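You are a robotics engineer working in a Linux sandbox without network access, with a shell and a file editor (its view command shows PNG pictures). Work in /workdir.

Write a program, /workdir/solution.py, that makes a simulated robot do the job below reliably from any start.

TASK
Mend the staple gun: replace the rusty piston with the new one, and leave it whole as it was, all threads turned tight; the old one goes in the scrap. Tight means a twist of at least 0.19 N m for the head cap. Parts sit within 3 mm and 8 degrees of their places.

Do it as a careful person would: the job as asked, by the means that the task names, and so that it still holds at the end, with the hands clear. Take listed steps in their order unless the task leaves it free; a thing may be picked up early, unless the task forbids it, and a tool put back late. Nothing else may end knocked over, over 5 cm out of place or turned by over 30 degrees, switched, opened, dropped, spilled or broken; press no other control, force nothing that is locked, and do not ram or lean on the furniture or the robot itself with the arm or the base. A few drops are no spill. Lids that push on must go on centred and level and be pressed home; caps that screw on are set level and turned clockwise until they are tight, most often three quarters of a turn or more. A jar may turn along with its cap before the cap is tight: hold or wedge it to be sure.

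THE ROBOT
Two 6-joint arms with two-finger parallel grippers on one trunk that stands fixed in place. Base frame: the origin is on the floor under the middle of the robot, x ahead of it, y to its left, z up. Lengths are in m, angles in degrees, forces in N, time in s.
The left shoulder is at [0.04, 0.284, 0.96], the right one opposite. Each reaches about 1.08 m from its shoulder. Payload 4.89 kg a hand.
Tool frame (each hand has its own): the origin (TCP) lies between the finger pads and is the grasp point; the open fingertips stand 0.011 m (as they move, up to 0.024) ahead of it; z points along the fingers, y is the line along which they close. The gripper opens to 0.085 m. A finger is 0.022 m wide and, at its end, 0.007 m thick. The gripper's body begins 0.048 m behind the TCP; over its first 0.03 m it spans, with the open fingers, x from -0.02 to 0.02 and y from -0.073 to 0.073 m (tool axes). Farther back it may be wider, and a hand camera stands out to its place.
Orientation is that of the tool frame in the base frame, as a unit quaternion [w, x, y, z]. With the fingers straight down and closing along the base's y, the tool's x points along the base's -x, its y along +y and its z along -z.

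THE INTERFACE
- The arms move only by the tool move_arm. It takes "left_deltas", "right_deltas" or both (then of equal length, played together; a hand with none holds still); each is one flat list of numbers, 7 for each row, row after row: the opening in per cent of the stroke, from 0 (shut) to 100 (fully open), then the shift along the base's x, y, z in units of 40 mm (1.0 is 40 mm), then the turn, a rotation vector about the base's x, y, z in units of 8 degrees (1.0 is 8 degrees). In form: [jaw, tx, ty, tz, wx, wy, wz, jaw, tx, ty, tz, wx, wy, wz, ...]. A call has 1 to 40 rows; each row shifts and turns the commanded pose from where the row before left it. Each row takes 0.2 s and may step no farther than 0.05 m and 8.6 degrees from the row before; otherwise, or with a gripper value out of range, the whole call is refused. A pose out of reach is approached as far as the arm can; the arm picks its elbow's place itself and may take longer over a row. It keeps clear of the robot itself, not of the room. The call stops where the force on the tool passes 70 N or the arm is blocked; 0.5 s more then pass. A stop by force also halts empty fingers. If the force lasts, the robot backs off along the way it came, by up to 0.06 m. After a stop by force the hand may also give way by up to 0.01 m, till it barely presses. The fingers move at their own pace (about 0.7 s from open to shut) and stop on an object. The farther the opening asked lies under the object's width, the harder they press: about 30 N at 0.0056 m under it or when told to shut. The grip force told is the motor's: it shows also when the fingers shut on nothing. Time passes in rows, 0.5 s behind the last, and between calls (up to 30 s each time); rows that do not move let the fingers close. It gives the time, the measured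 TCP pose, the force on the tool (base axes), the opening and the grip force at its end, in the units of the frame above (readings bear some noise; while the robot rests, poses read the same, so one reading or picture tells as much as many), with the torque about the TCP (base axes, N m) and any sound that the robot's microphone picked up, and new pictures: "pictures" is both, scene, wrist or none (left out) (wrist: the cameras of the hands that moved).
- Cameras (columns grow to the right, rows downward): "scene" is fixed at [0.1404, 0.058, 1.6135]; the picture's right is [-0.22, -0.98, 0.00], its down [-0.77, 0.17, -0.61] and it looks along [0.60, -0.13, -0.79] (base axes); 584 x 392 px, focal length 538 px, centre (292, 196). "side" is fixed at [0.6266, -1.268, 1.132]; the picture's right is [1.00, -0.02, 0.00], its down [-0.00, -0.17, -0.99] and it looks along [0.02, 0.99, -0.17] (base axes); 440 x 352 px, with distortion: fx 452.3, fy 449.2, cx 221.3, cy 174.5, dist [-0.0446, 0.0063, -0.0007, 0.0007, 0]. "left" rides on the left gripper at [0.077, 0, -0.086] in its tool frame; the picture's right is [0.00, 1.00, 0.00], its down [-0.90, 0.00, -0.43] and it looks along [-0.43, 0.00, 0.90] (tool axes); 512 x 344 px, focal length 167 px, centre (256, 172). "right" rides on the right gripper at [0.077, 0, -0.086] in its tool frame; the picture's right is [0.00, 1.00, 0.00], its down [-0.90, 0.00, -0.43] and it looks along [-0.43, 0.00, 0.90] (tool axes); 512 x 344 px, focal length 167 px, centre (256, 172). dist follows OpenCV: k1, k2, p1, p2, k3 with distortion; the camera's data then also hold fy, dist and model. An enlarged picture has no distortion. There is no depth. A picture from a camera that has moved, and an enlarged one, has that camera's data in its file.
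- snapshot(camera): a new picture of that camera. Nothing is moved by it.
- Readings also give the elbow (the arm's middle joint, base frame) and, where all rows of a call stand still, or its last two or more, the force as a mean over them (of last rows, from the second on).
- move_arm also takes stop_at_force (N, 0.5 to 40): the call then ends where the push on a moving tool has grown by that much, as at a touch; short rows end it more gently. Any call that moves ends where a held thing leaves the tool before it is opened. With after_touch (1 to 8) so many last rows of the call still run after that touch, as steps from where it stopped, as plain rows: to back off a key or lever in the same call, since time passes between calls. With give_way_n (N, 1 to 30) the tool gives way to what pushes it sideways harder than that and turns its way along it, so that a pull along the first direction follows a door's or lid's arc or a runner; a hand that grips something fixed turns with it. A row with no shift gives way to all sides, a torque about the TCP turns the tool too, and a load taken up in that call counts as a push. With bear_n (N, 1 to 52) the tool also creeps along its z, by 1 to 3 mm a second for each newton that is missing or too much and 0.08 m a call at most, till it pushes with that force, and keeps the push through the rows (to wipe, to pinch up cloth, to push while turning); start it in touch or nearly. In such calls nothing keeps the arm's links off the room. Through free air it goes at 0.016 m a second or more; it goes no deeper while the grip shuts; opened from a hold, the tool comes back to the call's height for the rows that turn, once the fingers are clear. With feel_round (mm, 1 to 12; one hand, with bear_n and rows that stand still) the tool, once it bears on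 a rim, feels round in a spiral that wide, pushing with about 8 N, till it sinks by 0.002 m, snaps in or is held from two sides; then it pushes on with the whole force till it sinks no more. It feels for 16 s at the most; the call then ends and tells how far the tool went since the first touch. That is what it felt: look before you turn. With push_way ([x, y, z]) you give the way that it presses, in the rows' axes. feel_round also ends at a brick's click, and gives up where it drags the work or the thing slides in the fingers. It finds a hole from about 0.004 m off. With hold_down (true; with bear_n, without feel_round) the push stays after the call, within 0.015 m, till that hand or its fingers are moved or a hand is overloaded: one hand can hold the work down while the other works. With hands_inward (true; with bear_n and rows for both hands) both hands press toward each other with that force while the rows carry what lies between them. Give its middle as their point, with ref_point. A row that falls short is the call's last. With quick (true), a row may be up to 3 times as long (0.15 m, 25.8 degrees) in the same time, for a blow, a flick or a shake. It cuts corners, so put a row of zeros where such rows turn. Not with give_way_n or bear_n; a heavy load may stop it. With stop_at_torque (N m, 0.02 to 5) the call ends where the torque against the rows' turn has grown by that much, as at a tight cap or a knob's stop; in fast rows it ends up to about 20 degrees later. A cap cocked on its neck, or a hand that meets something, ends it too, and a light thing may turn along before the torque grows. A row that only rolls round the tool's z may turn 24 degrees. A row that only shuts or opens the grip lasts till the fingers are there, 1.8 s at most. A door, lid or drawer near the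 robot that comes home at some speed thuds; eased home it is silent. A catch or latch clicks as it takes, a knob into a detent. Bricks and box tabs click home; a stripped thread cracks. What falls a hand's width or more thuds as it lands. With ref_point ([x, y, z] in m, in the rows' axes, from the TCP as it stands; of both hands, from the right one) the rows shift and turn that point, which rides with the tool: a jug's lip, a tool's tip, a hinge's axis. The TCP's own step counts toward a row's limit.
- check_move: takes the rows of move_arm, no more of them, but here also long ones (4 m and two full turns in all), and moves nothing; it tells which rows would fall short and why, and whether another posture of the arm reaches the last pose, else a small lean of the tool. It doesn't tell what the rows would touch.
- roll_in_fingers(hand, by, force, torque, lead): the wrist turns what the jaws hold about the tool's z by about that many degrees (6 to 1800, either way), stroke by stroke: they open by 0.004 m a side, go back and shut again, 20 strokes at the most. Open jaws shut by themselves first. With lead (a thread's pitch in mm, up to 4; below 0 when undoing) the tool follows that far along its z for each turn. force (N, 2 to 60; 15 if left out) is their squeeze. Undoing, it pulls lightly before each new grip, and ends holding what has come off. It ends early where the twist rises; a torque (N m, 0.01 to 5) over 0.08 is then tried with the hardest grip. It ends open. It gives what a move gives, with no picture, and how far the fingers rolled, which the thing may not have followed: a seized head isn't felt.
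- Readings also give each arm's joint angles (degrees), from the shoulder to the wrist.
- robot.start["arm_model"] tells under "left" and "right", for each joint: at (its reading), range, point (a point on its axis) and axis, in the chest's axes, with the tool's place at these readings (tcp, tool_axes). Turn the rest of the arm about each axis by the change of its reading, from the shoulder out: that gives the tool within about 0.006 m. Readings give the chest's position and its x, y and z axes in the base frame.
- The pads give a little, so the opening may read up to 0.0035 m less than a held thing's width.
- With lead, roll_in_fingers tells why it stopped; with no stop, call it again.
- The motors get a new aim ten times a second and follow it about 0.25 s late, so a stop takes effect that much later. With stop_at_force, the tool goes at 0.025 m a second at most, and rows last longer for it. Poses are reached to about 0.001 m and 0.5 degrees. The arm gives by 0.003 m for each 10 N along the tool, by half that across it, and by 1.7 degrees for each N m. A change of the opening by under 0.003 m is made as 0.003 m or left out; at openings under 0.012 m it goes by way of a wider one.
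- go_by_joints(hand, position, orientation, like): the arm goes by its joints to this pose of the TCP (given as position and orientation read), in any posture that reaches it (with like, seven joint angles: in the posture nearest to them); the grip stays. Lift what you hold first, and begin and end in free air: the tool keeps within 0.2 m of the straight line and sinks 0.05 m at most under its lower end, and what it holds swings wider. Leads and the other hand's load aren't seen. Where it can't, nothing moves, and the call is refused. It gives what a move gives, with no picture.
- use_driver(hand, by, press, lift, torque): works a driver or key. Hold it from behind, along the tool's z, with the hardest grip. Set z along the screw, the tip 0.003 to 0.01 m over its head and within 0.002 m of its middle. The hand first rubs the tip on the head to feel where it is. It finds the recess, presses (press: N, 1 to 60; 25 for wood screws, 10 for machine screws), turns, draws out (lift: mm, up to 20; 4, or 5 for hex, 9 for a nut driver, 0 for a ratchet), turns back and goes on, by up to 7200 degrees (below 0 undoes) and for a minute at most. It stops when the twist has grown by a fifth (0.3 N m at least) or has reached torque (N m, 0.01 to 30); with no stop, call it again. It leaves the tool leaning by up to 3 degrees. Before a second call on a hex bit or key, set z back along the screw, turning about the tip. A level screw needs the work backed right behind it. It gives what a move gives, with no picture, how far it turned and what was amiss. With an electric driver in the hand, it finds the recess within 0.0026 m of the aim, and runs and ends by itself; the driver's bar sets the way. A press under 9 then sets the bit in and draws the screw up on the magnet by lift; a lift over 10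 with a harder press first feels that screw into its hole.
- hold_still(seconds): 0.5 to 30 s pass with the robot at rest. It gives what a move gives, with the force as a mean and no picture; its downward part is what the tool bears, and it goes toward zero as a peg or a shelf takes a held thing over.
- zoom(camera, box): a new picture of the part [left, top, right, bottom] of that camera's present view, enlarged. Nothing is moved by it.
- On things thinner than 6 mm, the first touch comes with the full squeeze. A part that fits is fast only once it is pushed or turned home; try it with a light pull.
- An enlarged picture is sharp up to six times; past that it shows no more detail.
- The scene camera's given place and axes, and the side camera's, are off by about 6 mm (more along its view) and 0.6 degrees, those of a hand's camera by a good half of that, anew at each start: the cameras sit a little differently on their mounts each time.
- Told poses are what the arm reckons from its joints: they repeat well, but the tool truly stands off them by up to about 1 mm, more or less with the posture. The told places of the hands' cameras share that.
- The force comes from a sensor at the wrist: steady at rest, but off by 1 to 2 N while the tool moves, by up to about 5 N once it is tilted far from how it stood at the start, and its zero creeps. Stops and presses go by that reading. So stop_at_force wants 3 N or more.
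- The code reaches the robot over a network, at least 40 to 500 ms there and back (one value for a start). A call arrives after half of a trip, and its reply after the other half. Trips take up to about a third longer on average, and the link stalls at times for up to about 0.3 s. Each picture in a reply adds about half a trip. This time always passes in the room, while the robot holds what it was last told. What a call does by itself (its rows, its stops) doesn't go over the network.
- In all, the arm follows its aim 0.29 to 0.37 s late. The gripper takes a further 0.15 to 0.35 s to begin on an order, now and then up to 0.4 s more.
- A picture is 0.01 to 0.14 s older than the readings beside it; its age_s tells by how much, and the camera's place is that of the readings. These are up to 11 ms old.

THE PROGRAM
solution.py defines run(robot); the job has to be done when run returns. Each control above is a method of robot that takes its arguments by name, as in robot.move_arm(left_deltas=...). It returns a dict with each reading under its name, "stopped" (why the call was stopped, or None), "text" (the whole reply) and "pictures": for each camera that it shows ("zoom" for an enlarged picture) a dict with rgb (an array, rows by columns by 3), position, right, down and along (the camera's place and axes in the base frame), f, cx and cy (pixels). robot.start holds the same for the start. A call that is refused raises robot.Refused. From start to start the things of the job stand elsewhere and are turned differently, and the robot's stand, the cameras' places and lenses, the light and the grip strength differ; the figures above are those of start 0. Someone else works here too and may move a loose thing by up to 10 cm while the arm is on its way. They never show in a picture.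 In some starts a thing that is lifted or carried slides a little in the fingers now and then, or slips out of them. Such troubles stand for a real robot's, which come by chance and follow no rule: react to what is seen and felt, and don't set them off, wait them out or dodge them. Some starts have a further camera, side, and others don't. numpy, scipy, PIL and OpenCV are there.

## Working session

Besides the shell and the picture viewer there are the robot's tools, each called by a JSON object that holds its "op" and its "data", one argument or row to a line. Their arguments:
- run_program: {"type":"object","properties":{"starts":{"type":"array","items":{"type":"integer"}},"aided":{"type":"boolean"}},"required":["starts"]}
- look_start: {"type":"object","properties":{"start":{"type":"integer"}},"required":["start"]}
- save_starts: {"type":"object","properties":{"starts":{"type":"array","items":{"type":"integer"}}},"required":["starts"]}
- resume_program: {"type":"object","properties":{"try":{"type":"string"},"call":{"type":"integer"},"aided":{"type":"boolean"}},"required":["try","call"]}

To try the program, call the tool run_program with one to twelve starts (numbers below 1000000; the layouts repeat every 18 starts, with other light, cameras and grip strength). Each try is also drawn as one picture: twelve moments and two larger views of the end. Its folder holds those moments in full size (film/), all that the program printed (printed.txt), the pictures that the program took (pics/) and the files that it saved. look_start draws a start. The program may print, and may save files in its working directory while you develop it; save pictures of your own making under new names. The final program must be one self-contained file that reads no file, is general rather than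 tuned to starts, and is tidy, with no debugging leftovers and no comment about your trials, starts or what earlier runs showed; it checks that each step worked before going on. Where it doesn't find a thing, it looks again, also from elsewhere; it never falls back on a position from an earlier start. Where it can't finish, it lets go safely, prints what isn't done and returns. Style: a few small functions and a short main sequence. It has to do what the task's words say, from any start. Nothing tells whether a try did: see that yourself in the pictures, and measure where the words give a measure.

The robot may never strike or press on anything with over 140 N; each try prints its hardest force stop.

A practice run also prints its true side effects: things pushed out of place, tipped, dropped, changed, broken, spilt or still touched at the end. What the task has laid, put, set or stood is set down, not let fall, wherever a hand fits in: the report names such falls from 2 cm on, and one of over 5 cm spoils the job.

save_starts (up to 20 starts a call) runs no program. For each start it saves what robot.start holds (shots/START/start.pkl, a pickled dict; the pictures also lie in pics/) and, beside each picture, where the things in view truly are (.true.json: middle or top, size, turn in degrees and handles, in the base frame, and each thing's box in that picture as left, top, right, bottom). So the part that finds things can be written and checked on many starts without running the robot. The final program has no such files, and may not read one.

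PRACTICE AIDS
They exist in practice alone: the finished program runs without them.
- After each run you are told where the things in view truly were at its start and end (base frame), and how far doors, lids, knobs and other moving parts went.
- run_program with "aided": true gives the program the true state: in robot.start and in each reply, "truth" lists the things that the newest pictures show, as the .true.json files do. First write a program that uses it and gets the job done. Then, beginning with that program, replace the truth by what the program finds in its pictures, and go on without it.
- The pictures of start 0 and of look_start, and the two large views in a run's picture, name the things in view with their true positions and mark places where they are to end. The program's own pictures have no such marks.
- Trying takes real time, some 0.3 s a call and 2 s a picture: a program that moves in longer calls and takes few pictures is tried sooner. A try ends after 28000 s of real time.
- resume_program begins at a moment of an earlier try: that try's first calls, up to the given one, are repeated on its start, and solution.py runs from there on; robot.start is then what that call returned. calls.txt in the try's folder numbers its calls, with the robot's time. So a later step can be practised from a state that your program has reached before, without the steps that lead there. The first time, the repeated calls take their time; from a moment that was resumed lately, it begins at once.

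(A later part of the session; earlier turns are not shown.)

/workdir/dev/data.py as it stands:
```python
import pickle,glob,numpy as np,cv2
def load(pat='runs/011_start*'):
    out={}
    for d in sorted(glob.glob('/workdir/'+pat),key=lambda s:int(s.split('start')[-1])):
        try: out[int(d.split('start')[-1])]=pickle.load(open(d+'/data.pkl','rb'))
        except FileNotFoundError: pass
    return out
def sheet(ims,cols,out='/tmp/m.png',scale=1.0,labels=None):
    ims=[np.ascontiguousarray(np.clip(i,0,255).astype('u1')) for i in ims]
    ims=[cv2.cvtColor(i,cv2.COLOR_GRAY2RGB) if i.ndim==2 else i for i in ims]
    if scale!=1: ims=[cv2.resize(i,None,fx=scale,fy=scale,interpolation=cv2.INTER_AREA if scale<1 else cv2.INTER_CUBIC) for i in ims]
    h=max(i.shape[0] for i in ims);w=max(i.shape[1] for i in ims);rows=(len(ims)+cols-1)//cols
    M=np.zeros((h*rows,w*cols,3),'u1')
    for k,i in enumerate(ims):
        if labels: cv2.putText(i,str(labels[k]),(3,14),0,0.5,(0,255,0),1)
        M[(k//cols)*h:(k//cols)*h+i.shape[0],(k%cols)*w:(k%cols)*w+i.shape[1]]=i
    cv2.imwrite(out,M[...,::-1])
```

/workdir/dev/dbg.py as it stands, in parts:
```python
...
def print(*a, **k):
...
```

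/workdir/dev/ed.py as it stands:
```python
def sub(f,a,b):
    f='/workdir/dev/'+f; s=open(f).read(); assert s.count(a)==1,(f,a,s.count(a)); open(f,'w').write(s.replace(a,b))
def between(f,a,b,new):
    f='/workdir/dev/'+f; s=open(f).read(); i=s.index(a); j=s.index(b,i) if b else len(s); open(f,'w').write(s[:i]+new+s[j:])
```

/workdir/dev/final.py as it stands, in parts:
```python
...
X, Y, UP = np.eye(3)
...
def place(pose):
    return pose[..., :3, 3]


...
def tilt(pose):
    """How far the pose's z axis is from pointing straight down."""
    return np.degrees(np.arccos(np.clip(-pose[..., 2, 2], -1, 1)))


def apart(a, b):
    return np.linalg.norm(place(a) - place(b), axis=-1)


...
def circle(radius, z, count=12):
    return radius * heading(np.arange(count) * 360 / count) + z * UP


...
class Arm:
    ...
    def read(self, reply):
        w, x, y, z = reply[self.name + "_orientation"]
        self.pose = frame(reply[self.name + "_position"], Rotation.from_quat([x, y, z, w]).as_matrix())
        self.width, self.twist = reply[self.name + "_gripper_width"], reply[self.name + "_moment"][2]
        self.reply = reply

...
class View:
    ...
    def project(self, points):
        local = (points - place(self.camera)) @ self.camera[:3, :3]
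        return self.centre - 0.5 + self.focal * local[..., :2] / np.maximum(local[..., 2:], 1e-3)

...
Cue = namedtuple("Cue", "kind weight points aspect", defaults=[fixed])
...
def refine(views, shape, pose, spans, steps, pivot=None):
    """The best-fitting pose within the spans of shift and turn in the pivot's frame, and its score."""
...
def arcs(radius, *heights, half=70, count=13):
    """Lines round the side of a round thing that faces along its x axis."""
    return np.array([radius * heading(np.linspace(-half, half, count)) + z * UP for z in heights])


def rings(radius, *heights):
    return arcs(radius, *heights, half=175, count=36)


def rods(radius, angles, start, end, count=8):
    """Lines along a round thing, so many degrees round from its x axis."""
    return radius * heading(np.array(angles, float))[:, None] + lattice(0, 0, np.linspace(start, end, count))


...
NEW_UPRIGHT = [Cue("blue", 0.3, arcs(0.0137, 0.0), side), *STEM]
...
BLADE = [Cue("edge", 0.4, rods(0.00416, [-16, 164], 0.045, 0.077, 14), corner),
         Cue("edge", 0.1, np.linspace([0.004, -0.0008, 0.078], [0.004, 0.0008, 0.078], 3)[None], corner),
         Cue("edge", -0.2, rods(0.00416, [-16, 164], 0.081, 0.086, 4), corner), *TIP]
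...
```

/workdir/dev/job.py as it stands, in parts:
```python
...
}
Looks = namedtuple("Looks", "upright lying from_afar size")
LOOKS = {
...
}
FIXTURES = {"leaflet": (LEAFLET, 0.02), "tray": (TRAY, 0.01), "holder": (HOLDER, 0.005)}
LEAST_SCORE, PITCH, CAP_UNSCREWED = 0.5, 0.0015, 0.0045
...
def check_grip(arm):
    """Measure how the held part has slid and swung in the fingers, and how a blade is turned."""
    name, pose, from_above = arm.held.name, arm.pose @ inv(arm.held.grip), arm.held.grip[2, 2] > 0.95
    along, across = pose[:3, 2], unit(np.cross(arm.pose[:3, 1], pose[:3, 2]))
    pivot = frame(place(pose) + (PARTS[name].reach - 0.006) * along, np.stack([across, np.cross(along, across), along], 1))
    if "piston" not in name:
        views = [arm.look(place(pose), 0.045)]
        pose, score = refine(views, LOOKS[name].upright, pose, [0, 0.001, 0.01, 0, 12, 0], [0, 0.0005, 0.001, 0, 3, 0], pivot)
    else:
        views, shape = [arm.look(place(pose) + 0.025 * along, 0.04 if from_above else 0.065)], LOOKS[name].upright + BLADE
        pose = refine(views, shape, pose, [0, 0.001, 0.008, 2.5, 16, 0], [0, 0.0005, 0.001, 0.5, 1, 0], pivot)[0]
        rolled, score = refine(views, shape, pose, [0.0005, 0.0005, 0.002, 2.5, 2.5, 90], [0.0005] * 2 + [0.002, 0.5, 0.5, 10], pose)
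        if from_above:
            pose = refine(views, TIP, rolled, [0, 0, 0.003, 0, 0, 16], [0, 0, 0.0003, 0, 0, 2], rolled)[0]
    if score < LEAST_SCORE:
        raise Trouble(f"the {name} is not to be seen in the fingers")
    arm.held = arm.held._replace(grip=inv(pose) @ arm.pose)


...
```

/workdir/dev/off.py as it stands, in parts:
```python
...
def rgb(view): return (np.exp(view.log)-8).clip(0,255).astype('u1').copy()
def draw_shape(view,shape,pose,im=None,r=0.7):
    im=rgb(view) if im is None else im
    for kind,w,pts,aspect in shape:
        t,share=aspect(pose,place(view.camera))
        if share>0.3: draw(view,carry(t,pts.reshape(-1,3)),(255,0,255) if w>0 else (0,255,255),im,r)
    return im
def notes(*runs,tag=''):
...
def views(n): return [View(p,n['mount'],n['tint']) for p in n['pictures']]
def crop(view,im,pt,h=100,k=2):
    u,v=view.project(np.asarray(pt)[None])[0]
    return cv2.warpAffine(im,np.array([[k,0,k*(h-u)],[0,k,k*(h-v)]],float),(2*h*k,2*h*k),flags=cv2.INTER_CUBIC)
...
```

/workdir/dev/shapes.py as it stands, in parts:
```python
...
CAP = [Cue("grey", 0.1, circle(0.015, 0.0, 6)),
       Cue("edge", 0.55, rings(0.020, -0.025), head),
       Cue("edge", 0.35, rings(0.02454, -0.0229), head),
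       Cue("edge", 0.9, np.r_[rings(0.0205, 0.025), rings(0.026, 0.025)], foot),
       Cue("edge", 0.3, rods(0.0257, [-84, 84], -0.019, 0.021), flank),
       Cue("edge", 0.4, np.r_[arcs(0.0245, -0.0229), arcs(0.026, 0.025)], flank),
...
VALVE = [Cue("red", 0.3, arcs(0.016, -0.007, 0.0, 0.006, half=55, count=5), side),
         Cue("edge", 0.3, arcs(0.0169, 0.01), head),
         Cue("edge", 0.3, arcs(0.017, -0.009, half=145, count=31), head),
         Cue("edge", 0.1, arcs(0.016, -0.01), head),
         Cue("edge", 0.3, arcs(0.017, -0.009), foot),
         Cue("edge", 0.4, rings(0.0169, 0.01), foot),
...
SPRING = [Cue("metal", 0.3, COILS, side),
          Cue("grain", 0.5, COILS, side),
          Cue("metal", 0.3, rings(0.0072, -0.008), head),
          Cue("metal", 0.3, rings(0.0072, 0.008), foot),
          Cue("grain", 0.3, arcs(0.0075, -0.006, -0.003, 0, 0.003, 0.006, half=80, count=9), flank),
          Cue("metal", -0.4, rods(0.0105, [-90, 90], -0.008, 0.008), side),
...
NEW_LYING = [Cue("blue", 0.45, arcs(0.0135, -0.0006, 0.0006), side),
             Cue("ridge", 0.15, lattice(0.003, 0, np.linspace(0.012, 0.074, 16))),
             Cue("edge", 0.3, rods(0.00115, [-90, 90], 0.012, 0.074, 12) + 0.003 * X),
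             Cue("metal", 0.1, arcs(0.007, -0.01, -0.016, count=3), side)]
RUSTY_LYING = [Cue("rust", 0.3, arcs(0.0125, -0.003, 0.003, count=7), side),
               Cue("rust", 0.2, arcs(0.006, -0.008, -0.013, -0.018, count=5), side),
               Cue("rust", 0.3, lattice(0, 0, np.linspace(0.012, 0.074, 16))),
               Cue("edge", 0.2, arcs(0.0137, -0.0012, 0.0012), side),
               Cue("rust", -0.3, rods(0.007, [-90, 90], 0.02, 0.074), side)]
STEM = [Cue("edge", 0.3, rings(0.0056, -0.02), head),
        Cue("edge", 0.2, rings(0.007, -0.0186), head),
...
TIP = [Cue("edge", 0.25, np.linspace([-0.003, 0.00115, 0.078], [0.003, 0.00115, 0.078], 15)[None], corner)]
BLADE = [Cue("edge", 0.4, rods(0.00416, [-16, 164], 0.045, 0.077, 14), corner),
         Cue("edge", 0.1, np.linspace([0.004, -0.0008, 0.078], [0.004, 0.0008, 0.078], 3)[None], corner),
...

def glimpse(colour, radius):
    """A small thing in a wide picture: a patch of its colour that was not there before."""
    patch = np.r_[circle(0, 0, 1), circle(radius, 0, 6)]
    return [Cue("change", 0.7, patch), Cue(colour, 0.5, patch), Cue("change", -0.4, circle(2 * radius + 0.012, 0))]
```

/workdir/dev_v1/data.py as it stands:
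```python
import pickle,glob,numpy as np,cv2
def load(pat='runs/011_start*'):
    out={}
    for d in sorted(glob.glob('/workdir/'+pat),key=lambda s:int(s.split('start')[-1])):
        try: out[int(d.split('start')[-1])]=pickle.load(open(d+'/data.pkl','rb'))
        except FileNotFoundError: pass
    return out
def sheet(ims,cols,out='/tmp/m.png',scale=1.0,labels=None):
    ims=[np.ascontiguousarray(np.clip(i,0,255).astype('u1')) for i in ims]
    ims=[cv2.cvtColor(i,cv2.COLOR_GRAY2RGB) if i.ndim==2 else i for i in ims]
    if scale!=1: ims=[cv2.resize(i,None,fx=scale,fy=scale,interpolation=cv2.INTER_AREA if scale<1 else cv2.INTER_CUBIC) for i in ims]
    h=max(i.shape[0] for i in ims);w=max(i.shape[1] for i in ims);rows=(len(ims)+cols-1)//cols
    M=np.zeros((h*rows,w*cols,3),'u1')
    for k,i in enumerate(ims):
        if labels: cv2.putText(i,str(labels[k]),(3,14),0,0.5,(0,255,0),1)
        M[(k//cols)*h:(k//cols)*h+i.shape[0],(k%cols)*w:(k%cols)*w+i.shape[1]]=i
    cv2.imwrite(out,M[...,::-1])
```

```bash
cd /workdir; awk '/plan rusty/,/!!!/' runs/026_start51/log.txt | head -24 | cut -c1-190; echo; grep -B1 -A14 -E '^#.*check_grip new' runs/026_start64/log.txt | tail -16 | cut -c1-190; awk '/^#12[0-9] conf/,/^#133/' runs/026_start60/log.txt | tail -8 | cut -c1-190
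cat > /tmp/a.py <<'E'
exec(open('/workdir/dev/off.py').read())
ims=[];lab=[]
for n in notes('026_start64',tag='check_grip new'):
    v=views(n)[-1]; p=n['fits'][-1][0]
    ims+=[rgb(v),draw_shape(v,NEW_UPRIGHT+BLADE,p)]
n=notes('026_start51',tag='overview')[1]; ims+=[rgb(v) for v in views(n)[:2]]
sheet(ims[-6:],3)
for n in notes('021*','023*','026*',tag='check_grip new'):
    if len(n['fits'])==3:
        p=n['fits'][-1][0]; g=n['things']['gun']; yaw=lambda p:np.degrees(np.arctan2(p[1,0],p[0,0])); w=lambda a:(a+90)%180-90
        print(n['run'],n['n'],'err %.0f (blade %.0f) gun %.1f'%(w(yaw(p)-90-n['truth']['new piston']['yaw']),w(yaw(n['fits'][1][0])-90-n['truth']['new piston']['yaw']),(yaw(g)+22)%45-22),end=' | ')
E
python3 /tmp/a.py
```

```text
#94 plan rusty piston right tray [ 0.9184 -0.1714  0.7583] tilt 83 lean 45 merit -0.015 ways 32 cpu 4
  95 t213 l n23 j60 [0.3801 0.5591 1.1999] F [-0.5  0.3 -0.8] Mz 0.0 w 0.0509 g 0.2
  96 t215 r n2 j35 [ 0.3798 -0.5598  1.1994] F [ 0.1  0.8 -0.8] Mz -0.01 w 0.0304 g 0.2
  97 t219 r n19 j35 [ 0.6394 -0.0077  0.9511] F [-0.8 -0.1 -1.3] Mz -0.04 w 0.0304 g 0.0
  98 t222 r n9 j35 _force=6 [ 0.6395 -0.0077  0.916 ] F [ 0.  -0.4 -0.5] Mz 0.01 w 0.0304 g 0.1
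  99 t224 r n2 j0 [ 0.6394 -0.0077  0.9161] F [-0.4  0.1 -0.8] Mz -0.02 w 0.0141 g 37.8
  100 t229 r n23 j0 [ 0.9224 -0.2023  0.8417] F [1.  2.  0.2] Mz 0.1 w 0.0 g 31.4 heard: thud stopped in row 23 (right hand): the held thing left the tool; the commanded pose is now th
#100 !!! Trouble: the rusty piston slipped out of the fingers

     truth new piston [0.508, -0.359, 0.952] 75.0 0 
#104 check_grip new piston [ 0.5072 -0.3595  0.9802] tilt 1.3 scores [1.06 1.07 0.2 ]
  105 t261 r n23 j0 [ 0.506  -0.3618  1.0025] F [-0.1  0.3  0.9] Mz 0.02 w 0.014 g 30.1
     truth new piston [0.506, -0.36, 0.941] -93.0 1 [ 0.2  1.  61.5]
  106 t270 r n40 j0 _force=4.0 [ 0.5067 -0.3613  0.926 ] F [1.  1.6 0.6] Mz 0.01 w 0.014 g 29.8 stopped in row 40 (right hand): touch
     truth new piston [0.507, -0.36, 0.865] -93.0 1 [-0.3  1.  61. ]
  107 t274 r n2 j0 bear_n=8 _round=3 sh_way=[0, 0, -1] [ 0.5074 -0.3604  0.9158] F [0.5 0.2 1.9] Mz 0.02 w 0.0136 g 30.5 the right tool went since the first touch: [0.0009, 0.0009, -0.0097] 
     truth new piston [0.507, -0.36, 0.855] -93.0 0 [-0.6  0.4 60.8]
  108 t275 r n2 j35 [ 0.5074 -0.3604  0.9158] F [-0.3  0.4  0.8] Mz 0.02 w 0.0296 g 0.0
     truth new piston [0.508, -0.36, 0.855] -92.0 0 [-0.8  1.4 60.8]
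  109 t276 r n1 j35 [ 0.5075 -0.3603  0.9513] F [-0.3  0.2  0.3] Mz 0.0 w 0.0296 g 0.0
#110 confirm new piston [ 0.5069 -0.3597  0.8849] tilt 0.0 scores [0.63]
  111 t279 r n2 j60 [ 0.5076 -0.3603  0.9512] F [-0.2  0.4  0. ] Mz -0.01 w 0.0508 g 0.1
  112 t282 r n11 j60 [ 0.517  -0.2295  0.8012] F [-0.8  0.3  0.2] Mz 0.01 w 0.0508 g 0.1
#113 confirm valve [ 0.5162 -0.2298  0.7509] tilt 0.0 scores [0.87]
  114 t283 r n1 j60 [ 0.5167 -0.2302  0.7965] F [-0.1  0.2  0.5] Mz 0.02 w 0.0508 g 0.1
#129 confirm cap [0.5783 0.2897 0.7655] tilt 0.0 scores [0.84]
  130 t270 l n1 j82 [0.5785 0.2891 0.804 ] F [-0.4  0.8  1.5] Mz 0.0 w 0.0704 g 0.0
  131 t272 l n8 j82 _force=6 [0.5783 0.2894 0.7747] F [-0.1  0.3  1. ] Mz 0.01 w 0.0704 g 0.0
  132 t274 l n2 j40 [0.5784 0.2895 0.7748] F [0.  0.3 1.4] Mz 0.01 w 0.0517 g 29.7
     truth head cap [0.579, 0.289, 0.765] 57.0 0 [-0.6 -0.5  9.8]
  133 t276 l n14 j40 [0.6058 0.2306 0.9059] F [-0.6  0.3  0.4] Mz -0.01 w 0.0343 g 0.0 stopped in row 5 (left hand): the held thing left the tool; the commanded pose is now the 
     truth head cap [0.584, 0.269, 0.765] 49.0 0 
#133 !!! Trouble: the cap slipped out of the fingers
021:3 129 err -1 (blade -3) gun -1.1 | 021:4 109 err -0 (blade 2) gun -1.4 | 021:4 114 err -1 (blade -1) gun -1.4 | 021:4 119 err -1 (blade -1) gun -1.4 | 021:4 124 err -0 (blade -1) gun -1.4 | 021:13 109 err -1 (blade 6) gun -0.3 | 023:36 153 err 2 (blade 8) gun -0.1 | 023:37 104 err 2 (blade 5) gun -2.4 | 023:39 113 err 3 (blade 1) gun -1.3 | 023:40 107 err -0 (blade -0) gun -0.3 | 023:41 107 err 4 (blade 3) gun 0.5 | 023:42 115 err 0 (blade -2) gun -0.2 | 023:43 132 err -0 (blade -6) gun -1.0 | 023:44 114 err -2 (blade -1) gun -1.5 | 023:45 104 err 0 (blade 2) gun -1.2 | 023:47 105 err -2 (blade 6) gun -1.3 | 026:48 113 err 3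 (blade 11) gun -0.9 | 026:49 106 err -2 (blade 1) gun -0.9 | 026:50 114 err 2 (blade -6) gun -1.4 | 026:52 113 err -1 (blade -0) gun -1.9 | 026:53 113 err -1 (blade 7) gun -0.3 | 026:56 107 err 1 (blade -3) gun -0.5 | 026:60 105 err -4 (blade -5) gun -0.1 | 026:61 113 err -0 (blade 3) gun -0.2 | 026:64 104 err 3 (blade 15) gun -0.1 | 
```

View /tmp/m.png

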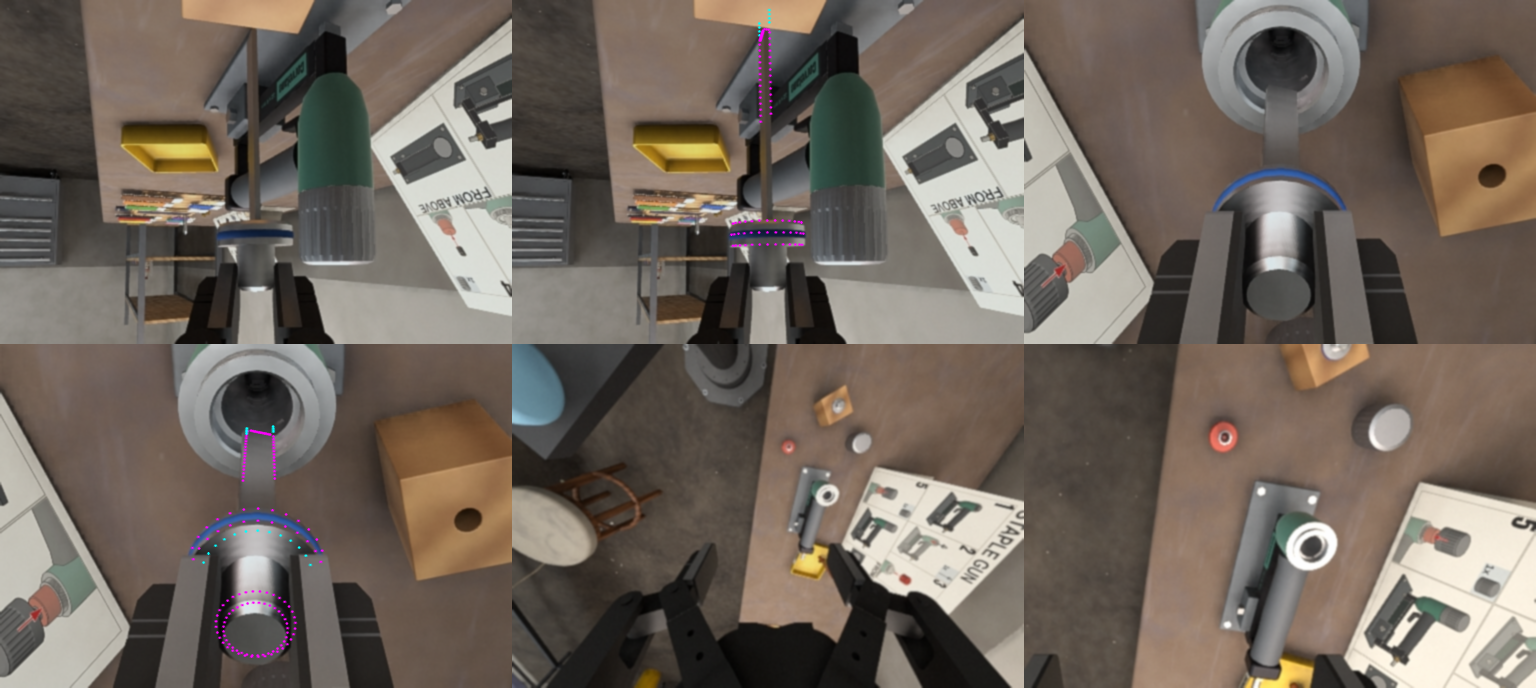

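```bash
cd /workdir; awk '/^#110 /,0' runs/026_start64/log.txt | grep -B1 -E 'truth new piston' | cut -c1-160; awk '/^#113 /,/^#130 /' runs/026_start64/log.txt | cut -c1-180 | head -24; for r in 023_start37 023_start39 026_start48 026_start60 023_start41; do echo $r; grep -E 'truth new piston' runs/$r/log.txt | tail -4 | awk '{printf "%s %s | ", $6,$7}'; grep -c _round runs/$r/log.txt; done; grep -c _round runs/02[36]*/log.txt | tr '\n' ' ' | sed 's/runs\/02._start//g; s/\/log.txt//g'
```

```text
#113 confirm valve [ 0.5162 -0.2298  0.7509] tilt 0.0 scores [0.87]
  114 t283 r n1 j60 [ 0.5167 -0.2302  0.7965] F [-0.1  0.2  0.5] Mz 0.02 w 0.0508 g 0.1
  115 t286 r n8 j60 _force=6 [ 0.517  -0.2297  0.7662] F [0.  0.6 0.6] Mz 0.02 w 0.0508 g 0.1
  116 t288 r n2 j31 [ 0.5171 -0.2297  0.7662] F [-0.4  0.7  0.5] Mz 0.02 w 0.0336 g 17.5
     truth head valve [0.517, -0.229, 0.754] 60.0 0 [ 0.3  0.6 12.2]
     truth valve spring [0.516, -0.228, 0.768] 60.0 0 [ 1.5  1.4 -1.8]
  117 t291 r n10 j31 [ 0.5094 -0.3596  0.948 ] F [0.2 0.8 0.2] Mz 0.03 w 0.0336 g 17.7
     truth head valve [0.509, -0.36, 0.936] 60.0 0 [ 0.3 -0.5 12. ]
     truth valve spring [0.51, -0.359, 0.95] 60.0 0 [-0.4  0.7 -2. ]
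     truth head valve [0.509, -0.359, 0.936] 60.0 0 
#118 check_grip valve [ 0.5085 -0.3598  0.9329] tilt 0.2 scores [0.82]
  119 t293 r n2 j31 [ 0.5086 -0.3598  0.9358] F [0.2 0.  0. ] Mz 0.02 w 0.0336 g 18.0
     truth head valve [0.509, -0.359, 0.923] 60.0 0 [-0.2  0.8 12.8]
     truth valve spring [0.509, -0.358, 0.938] 60.0 0 [ 0.1  1.9 -2.2]
  120 t295 r n13 j31 _force=4.0 [ 0.5091 -0.3598  0.9287] F [-0.9  0.5  0.4] Mz 0.03 w 0.0336 g 17.7 stopped in row 6 (right hand): touch
     truth head valve [0.509, -0.359, 0.916] 60.0 0 [ 0.3  0.7 12.7]
     truth valve spring [0.51, -0.359, 0.931] 60.0 0 [-0.7  1.  -2.3]
  121 t303 r n2 j31 bear_n=8 _round=3 sh_way=[0, 0, -1] [ 0.5062 -0.3603  0.916 ] F [1.2 0.7 0.9] Mz 0.01 w 0.0336 g 17.8 the right tool went since the first touch: [-0.0021, -0.00
     truth head valve [0.506, -0.36, 0.904] 60.0 0 [ 0.4  0.2 12. ]
     truth valve spring [0.507, -0.359, 0.918] 60.0 0 [-0.5  1.5 -2. ]
  122 t304 r n2 j60 [ 0.5062 -0.3604  0.916 ] F [-0.1  0.   0.4] Mz 0.0 w 0.0516 g 0.1
     truth head valve [0.507, -0.36, 0.903] 61.0 0 [-0.6  0.5 13. ]
  123 t306 r n1 j60 [ 0.5062 -0.3604  0.9507] F [0.  0.3 0.4] Mz -0.01 w 0.0516 g 0.2
#124 confirm valve [ 0.5056 -0.3601  0.9009] tilt 0.0 scores [0.84]
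023_start37
0.952] -91.0 | 0.94] -94.0 | 0.861] -94.0 | 0.855] -94.0 | 1
023_start39
0.952] -58.0 | 0.941] -49.0 | 0.864] -49.0 | 0.855] -49.0 | 1
026_start48
0.953] -56.0 | 0.942] -48.0 | 0.862] -48.0 | 0.855] -48.0 | 0
026_start60
0.941] 139.0 | 0.859] 139.0 | 0.855] 139.0 | 0.855] 139.0 | 0
023_start41
0.94] -49.0 | 0.86] -48.0 | 0.855] -48.0 | 0.855] -48.0 | 0
36:0 37:1 38:0 39:1 40:0 41:0 42:1 43:0 44:0 45:0 46:0 47:1 48:0 49:0 50:0 51:0 52:0 53:0 56:0 60:0 61:1 64:3 
```

```bash
cd /workdir; awk '/^#124 /,/^#141 /' runs/026_start64/log.txt | cut -c1-330 | grep -v 'j82' | tail -16;  grep -h _round runs/02[36]*/log.txt | sed -E 's/bear_n.*-1\] //; s/the (right|left) tool went since the first touch//; s/stopped in row . \((right|left) hand\)//' | cut -c1-170
```

```text
  153 t377 r n2 j40 [ 0.5074 -0.3597  0.9157] F [-1.4 -0.9  1.3] Mz 0.01 w 0.052 g 29.7
  154 t384 r n21 j40 bear_n=5 torque=0.1 [ 0.5072 -0.3601  0.9145] F [-1.5 -0.4  5.8] Mz 0.05 w 0.052 g 30.5
     truth head cap [0.508, -0.36, 0.908] -144.0 0 [0.8 0.2 6.5]
  157 t392 r n2 j40 [ 0.5076 -0.3598  0.9127] F [1.1 1.8 1.1] Mz 0.02 w 0.0508 g 29.4
  158 t395 r n21 j40 bear_n=5 torque=0.1 [ 0.5086 -0.3602  0.9119] F [0.9 0.8 0.9] Mz -0.19 w 0.0508 g 29.0 stopped in row 13 (right hand): the torque grew by the amount asked; the commanded pose is
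     truth head cap [0.508, -0.36, 0.907] 62.0 0 [0.7 0.  4.9]
  159 t396 r n1 j40 [ 0.5087 -0.3603  0.9119] F [0.7 0.3 0.7] Mz 0.24 w 0.0508 g 30.0
  160 t398 r n1 j40 [ 0.5087 -0.3603  0.9119] F [-0.1 -0.1  0.6] Mz 0.27 w 0.0508 g 29.1
  161 t399 r n1 j40 [ 0.5087 -0.3603  0.9119] F [-0.6 -0.4  0.3] Mz 0.31 w 0.0508 g 29.4
  165 t405 r n2 j0 [ 0.5073 -0.36    0.9764] F [0.  0.2 0.4] Mz -0.01 w 0.0 g 22.3
  166 t406 r n1 j0 [ 0.5074 -0.36    0.9668] F [-0.1  0.6  0.6] Mz 0.03 w 0.0 g 22.4
  167 t412 r n29 j0 _force=4.0 [ 0.5072 -0.3599  0.9564] F [-0.2  0.6  1.7] Mz 0.01 w 0.0 g 22.3 stopped in row 22 (right hand): touch
  168 t413 r n1 j0 [ 0.507  -0.3601  0.9762] F [0. 0. 0.] Mz -0.01 w 0.0 g 22.8
  169 t415 r n2 j100 [ 0.5071 -0.3601  0.9761] F [ 0.1 -0.1  0.2] Mz -0.01 w 0.0848 g 0.0
  170 t417 r n6 j100 [ 0.5065 -0.3599  1.0766] F [-0.4 -0.2  0.9] Mz 0.0 w 0.0848 g 0.0
  171 t420 r n9 j100 [ 0.3804 -0.5603  1.2   ] F [0.2 0.6 0.6] Mz -0.01 w 0.0848 g 0.0
  136 t327 r n2 j40 [ 0.5081 -0.3593  0.9216] F [ 0.6 -0.3  0.5] Mz -0.02 w 0.0507 g 27.7 : [0.0, -0.0001, -0.0002] : it sank and bears again, or is held from two sides; 
  116 t295 r n2 j0 [ 0.6492 -0.0026  0.9151] F [-0.7  0.5  0. ] Mz -0.01 w 0.0137 g 32.7 : [-0.0006, -0.0015, 0.0002] : it sank and bears again, or is held from two sides
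  147 t351 l n2 j40 [0.6477 0.1404 0.921 ] F [0.1 0.2 1.8] Mz -0.04 w 0.0512 g 43.9 : [-0.0015, 0.0001, -0.0033] : it sank and bears again, or is held from two sides; the
  108 t251 r n2 j0 [ 0.5582 -0.3107  0.9155] F [ 0.9 -0.1  0.9] Mz 0.02 w 0.0141 g 30.1 : [-0.0009, 0.0011, -0.0102] : it sank and bears again, or is held from two sides;
  116 t272 l n2 j0 [0.4069 0.1892 0.9154] F [1.6 0.1 0. ] Mz -0.02 w 0.0137 g 29.1 : [-0.0015, 0.0004, -0.0001] : it sank and bears again, or is held from two sides; the 
  107 t274 r n2 j0 [ 0.5074 -0.3604  0.9158] F [0.5 0.2 1.9] Mz 0.02 w 0.0136 g 30.5 : [0.0009, 0.0009, -0.0097] : it sank and bears again, or is held from two sides; the
  121 t303 r n2 j31 [ 0.5062 -0.3603  0.916 ] F [1.2 0.7 0.9] Mz 0.01 w 0.0336 g 17.8 : [-0.0021, -0.0008, 0.0] : it sank and bears again, or is held from two sides; the 
  137 t336 r n2 j40 [ 0.5071 -0.3602  0.9205] F [ 0.  -0.6  1.2] Mz 0.0 w 0.052 g 29.9 : [-0.0007, -0.0012, -0.0035] : it sank and bears again, or is held from two sides;
```

```bash
cd /workdir; cat > /tmp/a.py <<'E'
exec(open('/workdir/dev/off.py').read())
TN={'cap':('head cap',0),'valve':('head valve',0.003),'new piston':('new piston',-0.029),'spring':('valve spring',0)}
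N=notes('021*','023*','026*')
for tag in ('check_grip','confirm'):
 for name,(tn,dz) in TN.items():
  E=[]
  for n in N:
    if n['tag']==f'{tag} {name}' and n['pose'] is not None and tilt(n['pose'])<15 and tilt(n['tool'])<10 and tn in n['truth'] and n['run']!='021:4':
        e=place(n['pose'])+dz*UP-n['truth'][tn]['centre']
        if abs(e).max()<0.01: E.append(np.r_[e@n['tool'][:3,:3]*1000,tilt(n['pose'])])
  if E: E=np.array(E); print(tag,name,len(E),'mean',E.mean(0).round(2),'sd',E.std(0).round(2),'max',abs(E).max(0).round(1))
# gun axis
E=[]
for n in N:
    if n['tag'].startswith('calib'): E.append((place(n['pose'])+0.167*UP-n['truth']['head cap']['centre'])*1000)
print('gun',np.mean(E,0),np.std(E,0))
E=[]
for n in N:
    if n['tag'] in('confirm new piston','confirm rusty piston') and n['pose'] is not None and apart(n['pose'],n['things']['gun'])<0.15 and place(n['pose'])[2]>0.87: E.append((place(n['pose'])-place(n['things']['gun']))@n['tool'][:3,:3]*1000)
print('piston seen - axis',np.mean(E,0),np.std(E,0))
E
python3 /tmp/a.py
```

```text
check_grip cap 22 mean [ 0.29 -0.3  -0.3   0.4 ] sd [0.53 0.49 0.68 0.25] max [1.1 1.3 1.3 1.1]
check_grip valve 21 mean [ 0.16 -0.11  0.1   0.56] sd [0.48 0.42 0.68 0.37] max [1.  0.9 1.6 1.6]
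check_grip new piston 21 mean [ 0.22 -0.1   0.5   0.78] sd [0.53 0.52 0.81 0.32] max [1.2 1.  2.1 1.4]
confirm cap 90 mean [ 0.22 -0.01 -0.29  0.  ] sd [0.75 0.42 1.02 0.  ] max [3.1 1.1 3.9 0. ]
confirm valve 64 mean [ 0.21 -0.02 -0.28  0.  ] sd [0.5  0.38 0.48 0.  ] max [1.3 1.  1.5 0. ]
confirm new piston 42 mean [ 0.33 -0.15 -0.28  0.  ] sd [0.55 0.47 0.49 0.  ] max [1.8 1.1 1.5 0. ]
confirm spring 23 mean [ 0.49 -0.11 -0.32  0.  ] sd [0.53 0.52 0.49 0.  ] max [1.4 1.1 1.5 0. ]
gun [-0.0843 -0.0188  0.292 ] [0.4209 0.3857 0.4647]
piston seen - axis [  11.8973   -0.2483 -138.196 ] [33.5706  1.1359 19.1904]
```

```bash
cd /workdir; grep '^#' runs/026_start51/log.txt | awk '/^#100/,/^#165/' | cut -c1-130
cat > /tmp/a.py <<'E'
exec(open('/workdir/dev/off.py').read())
N=[n for n in notes('026_start51') if 100<n['n']<166 and n['pictures']]
ims=[];lab=[]
for n in N:
    if n['tag'].startswith('overview') or 'rusty' in n['tag']:
        for v in views(n):
            u=v.project(np.array([[0.957,-0.126,0.771]]))[0]
            if (0<u).all() and (u<[512,344]).all(): ims.append(crop(v,rgb(v),[0.957,-0.126,0.771],80,1.5) if 0 else crop(v,rgb(v),[0.957,-0.126,0.771],60,2)); lab.append(f"{n['n']} f{v.focal:.0f}")
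sheet(ims[:18],6,labels=lab)
E
python3 /tmp/a.py
```

```text
#100 !!! Trouble: the rusty piston slipped out of the fingers
#115 overview   scores []
#119 find_near cap True [0.6203 0.1478 0.7654] tilt 0.0 scores [0.79 0.84 0.49 0.37 0.57 0.55]
#123 find_near valve True [ 0.5194 -0.0122  0.7504] tilt 0.0 scores [0.9  0.89 0.47 0.41 0.67 0.67]
#127 find_near spring True [ 0.5191 -0.0119  0.7668] tilt 0.0 scores [0.75]
#131 find_near rusty piston False [ 0.6492 -0.0018  0.8844] tilt 0.0 scores [0.42]
#131 find_near rusty piston False [ 0.9352 -0.1244  0.7543] tilt 83.0 scores []
#135 find_near rusty piston False [0.5241 0.0656 0.7543] tilt 83.0 scores [0.18 0.11]
#139 find_near rusty piston False [ 0.5397 -0.0093  0.7543] tilt 83.0 scores [0.15 0.14]
#143 find_near rusty piston False [ 0.5015 -0.0115  0.7543] tilt 83.0 scores [0.16 0.11]
#143 find_near rusty piston False [ 0.9127 -0.1211  0.7543] tilt 83.0 scores []
#147 find_near new piston True [0.5053 0.1193 0.8213] tilt 0.0 scores [0.53]
#156 overview   scores []
#165 overview   scores []
```

View /tmp/m.png

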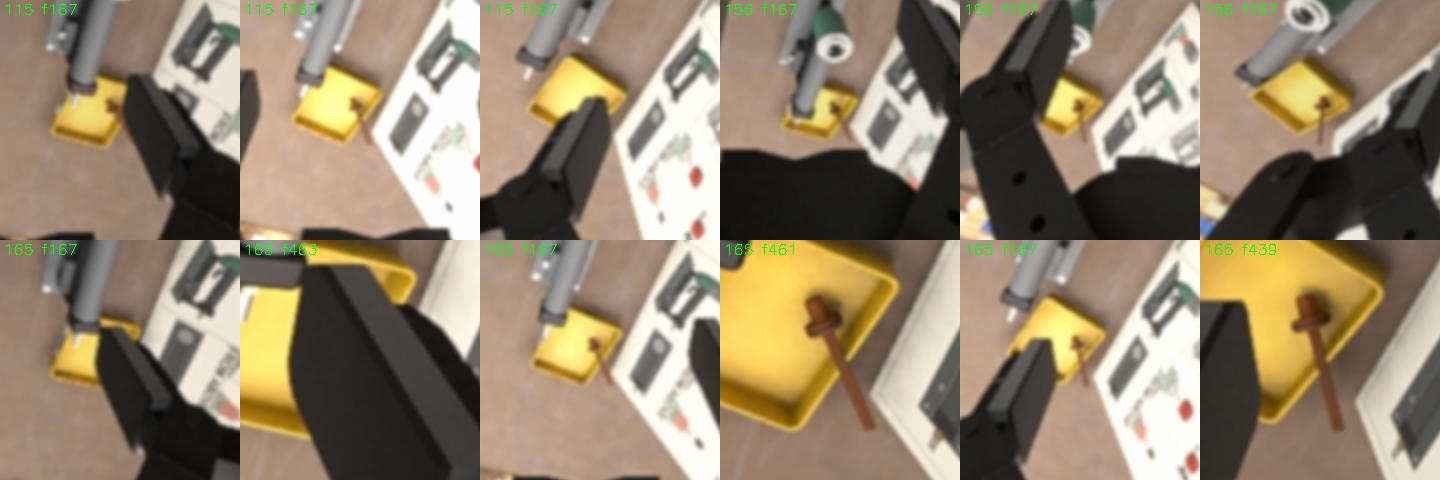

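```bash
cd /workdir; cat > /tmp/a.py <<'E'
exec(open('/workdir/dev/off.py').read())
N=[n for n in notes('021*','023*','026*') if n['pictures'] and n['tag'].startswith(('find_near','confirm')) and 'piston' in n['tag'] and n['fits'] and tilt(n['fits'][-1][0])<20]
seen=set();ims=[];lab=[]
for n in N:
    key=(n['run'],n['tag'],place(n['fits'][-1][0])[2]>0.86)
    if key in seen: continue
    seen.add(key)
    if n['tag'].startswith('confirm') and sum(k[1:]==key[1:] for k in seen)>5: continue
    v=views(n)[0];p=n['fits'][-1][0]
    s=0.035*v.focal/np.linalg.norm(place(v.camera)-place(p))
    ims.append(cv2.resize(crop(v,rgb(v),place(p)+0.008*UP,int(s),1),(190,190)));lab.append(f"{n['run'][4:]} {n['tag'].split()[1][0]} {n['tag'][-5:] if 'find' in n['tag'] else 'conf'} {n['fits'][-1][1]:.2f}")
sheet(ims[:32],8,labels=lab); print(len(ims))
E
python3 /tmp/a.py
```

```text
19
```

View /tmp/m.png

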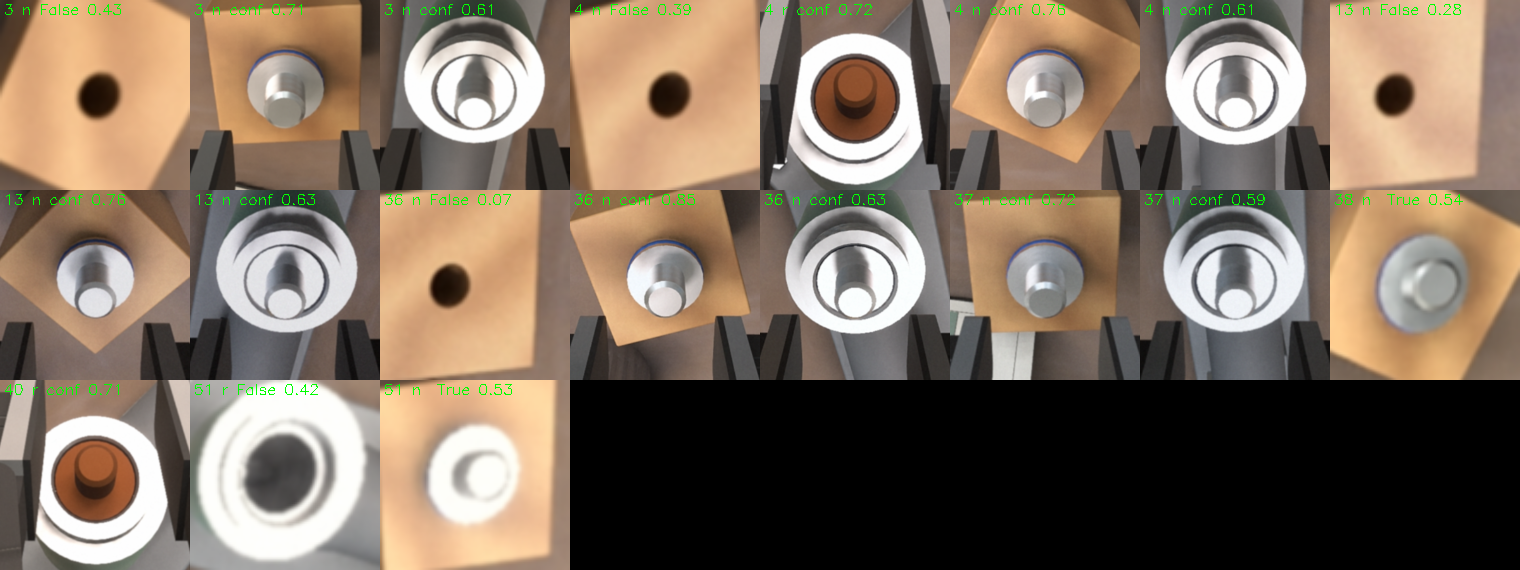

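```bash
cd /workdir; cat > /tmp/e.py <<'E'
exec(open('/workdir/dev/ed.py').read())
between('shapes.py','STEM = [','TIP = [','''FACE = np.r_[circle(0.003, -0.02, 6), circle(0.0105, -0.004)]
RIMS = [Cue("edge", 0.3, rings(0.0056, -0.02)),
        Cue("edge", 0.1, rings(0.007, -0.0186)),
        Cue("edge", 0.15, rings(0.0133, -0.004))]
NEW_UPRIGHT = [Cue("metal", 0.45, FACE), *RIMS]
RUSTY_UPRIGHT = [Cue("rust", 0.45, FACE), *RIMS]
''')
between('shapes.py','BLADE = [','\n\ndef glimpse','''PISTON_EDGES = [Cue("edge", 0.3, rings(0.0056, -0.02), head),
                Cue("edge", 0.2, rings(0.007, -0.0186), head),
                Cue("edge", 0.5, arcs(0.0131, 0.004), flank),
                Cue("edge", 0.3, arcs(0.0131, -0.004), side),
                Cue("edge", 0.4, rods(0.00416, [-16, 164], 0.045, 0.077, 14), corner),
                Cue("edge", 0.1, np.linspace([0.004, -0.0008, 0.078], [0.004, 0.0008, 0.078], 3)[None], corner),
                Cue("edge", -0.2, rods(0.00416, [-16, 164], 0.081, 0.086, 4), corner), *TIP]
NEW_HELD = [Cue("blue", 0.3, arcs(0.0137, 0.0), side), *PISTON_EDGES]
RUSTY_HELD = [Cue("rust", 0.3, arcs(0.007, -0.018, -0.012), side), *PISTON_EDGES]
''')
between('job.py','Looks = namedtuple','FIXTURES =','''Looks = namedtuple("Looks", "upright lying held from_afar size")
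LOOKS = {
    "cap": Looks(CAP, CAP, CAP, glimpse("grey", 0.018), 0.035),
    "valve": Looks(VALVE, VALVE, VALVE, glimpse("red", 0.01), 0.025),
    "spring": Looks(SPRING, SPRING, SPRING, glimpse("metal", 0.003), 0.02),
    "rusty piston": Looks(RUSTY_UPRIGHT, RUSTY_LYING, RUSTY_HELD, glimpse("rust", 0.006), 0.08),
    "new piston": Looks(NEW_UPRIGHT, NEW_LYING, NEW_HELD, glimpse("blue", 0.006), 0.08),
}
''')
sub('job.py','LOOKS[name].upright + BLADE','LOOKS[name].held')
sub('job.py','refine(views, LOOKS[name].upright, pose, [0, 0.001, 0.01','refine(views, LOOKS[name].held, pose, [0, 0.001, 0.01')
E
python3 /tmp/e.py; ./mk; cat > /tmp/a.py <<'E'
exec(open('/workdir/dev/off.py').read())
N=[n for n in notes('021*','023*','026*') if n['pictures'] and n['tag'].startswith(('find_near','confirm')) and 'piston' in n['tag'] and n['fits'] and tilt(n['fits'][-1][0])<20]
R={}
for n in N:
    V=views(n);g=n['args'][0]; sp=[0.003,0.003,0.015,0,0,0] if 'find' in n['tag'] else [0.008,0.008,0,0,0,0]
    r=[refine(V,s,g,sp,[0.001]*6) for s in (NEW_UPRIGHT,RUSTY_UPRIGHT)]
    R.setdefault((n['tag'],'gun' if place(g)[2]>0.86 else 'holder'),[]).append([r[0][1],r[1][1],1000*apart(r['rusty' in n['tag']][0],n['fits'][-1][0])])
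for k,v in R.items(): print(k,len(v),np.min(v,0).round(2),np.max(v,0).round(2))
E
python3 /tmp/a.py
```

```text
('find_near new piston False', 'holder') 4 [0.2  0.38 0.07] [0.31 0.43 1.06]
('confirm new piston', 'holder') 22 [0.75 0.3  0.02] [0.89 0.44 0.32]
('confirm new piston', 'gun') 22 [0.79 0.34 0.12] [0.89 0.44 0.55]
('confirm rusty piston', 'gun') 2 [0.45 0.9  0.11] [0.46 0.91 0.12]
('find_near new piston True', 'holder') 14 [0.79 0.34 0.06] [0.87 0.42 2.94]
('find_near rusty piston False', 'gun') 5 [0.62 0.23 0.24] [0.66 0.27 3.15]
```

```bash
cd /workdir; cat > /tmp/e.py <<'E'
exec(open('/workdir/dev/ed.py').read())
sub('shapes.py','''NEW_UPRIGHT = [Cue("metal", 0.45, FACE), *RIMS]
RUSTY_UPRIGHT = [Cue("rust", 0.45, FACE), *RIMS]''','''NEW_UPRIGHT = [Cue("metal", 0.45, FACE), Cue("rust", -0.3, FACE), Cue("dark", -0.5, FACE[:6]), *RIMS]
RUSTY_UPRIGHT = [Cue("rust", 0.45, FACE), Cue("metal", -0.3, FACE), *RIMS]''')
E
python3 /tmp/e.py; ./mk; python3 /tmp/a.py
```

```text
('find_near new piston False', 'holder') 4 [ 0.02  0.38 13.18] [ 0.04  0.43 30.95]
('confirm new piston', 'holder') 22 [ 0.75 -0.01  0.02] [0.89 0.14 0.32]
('confirm new piston', 'gun') 22 [0.79 0.04 0.12] [0.89 0.14 0.55]
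('confirm rusty piston', 'gun') 2 [0.14 0.9  0.11] [0.33 0.91 0.12]
('find_near new piston True', 'holder') 14 [0.79 0.04 0.06] [0.87 0.12 2.94]
('find_near rusty piston False', 'gun') 5 [ 0.39 -0.02  0.62] [0.41 0.01 2.94]
```

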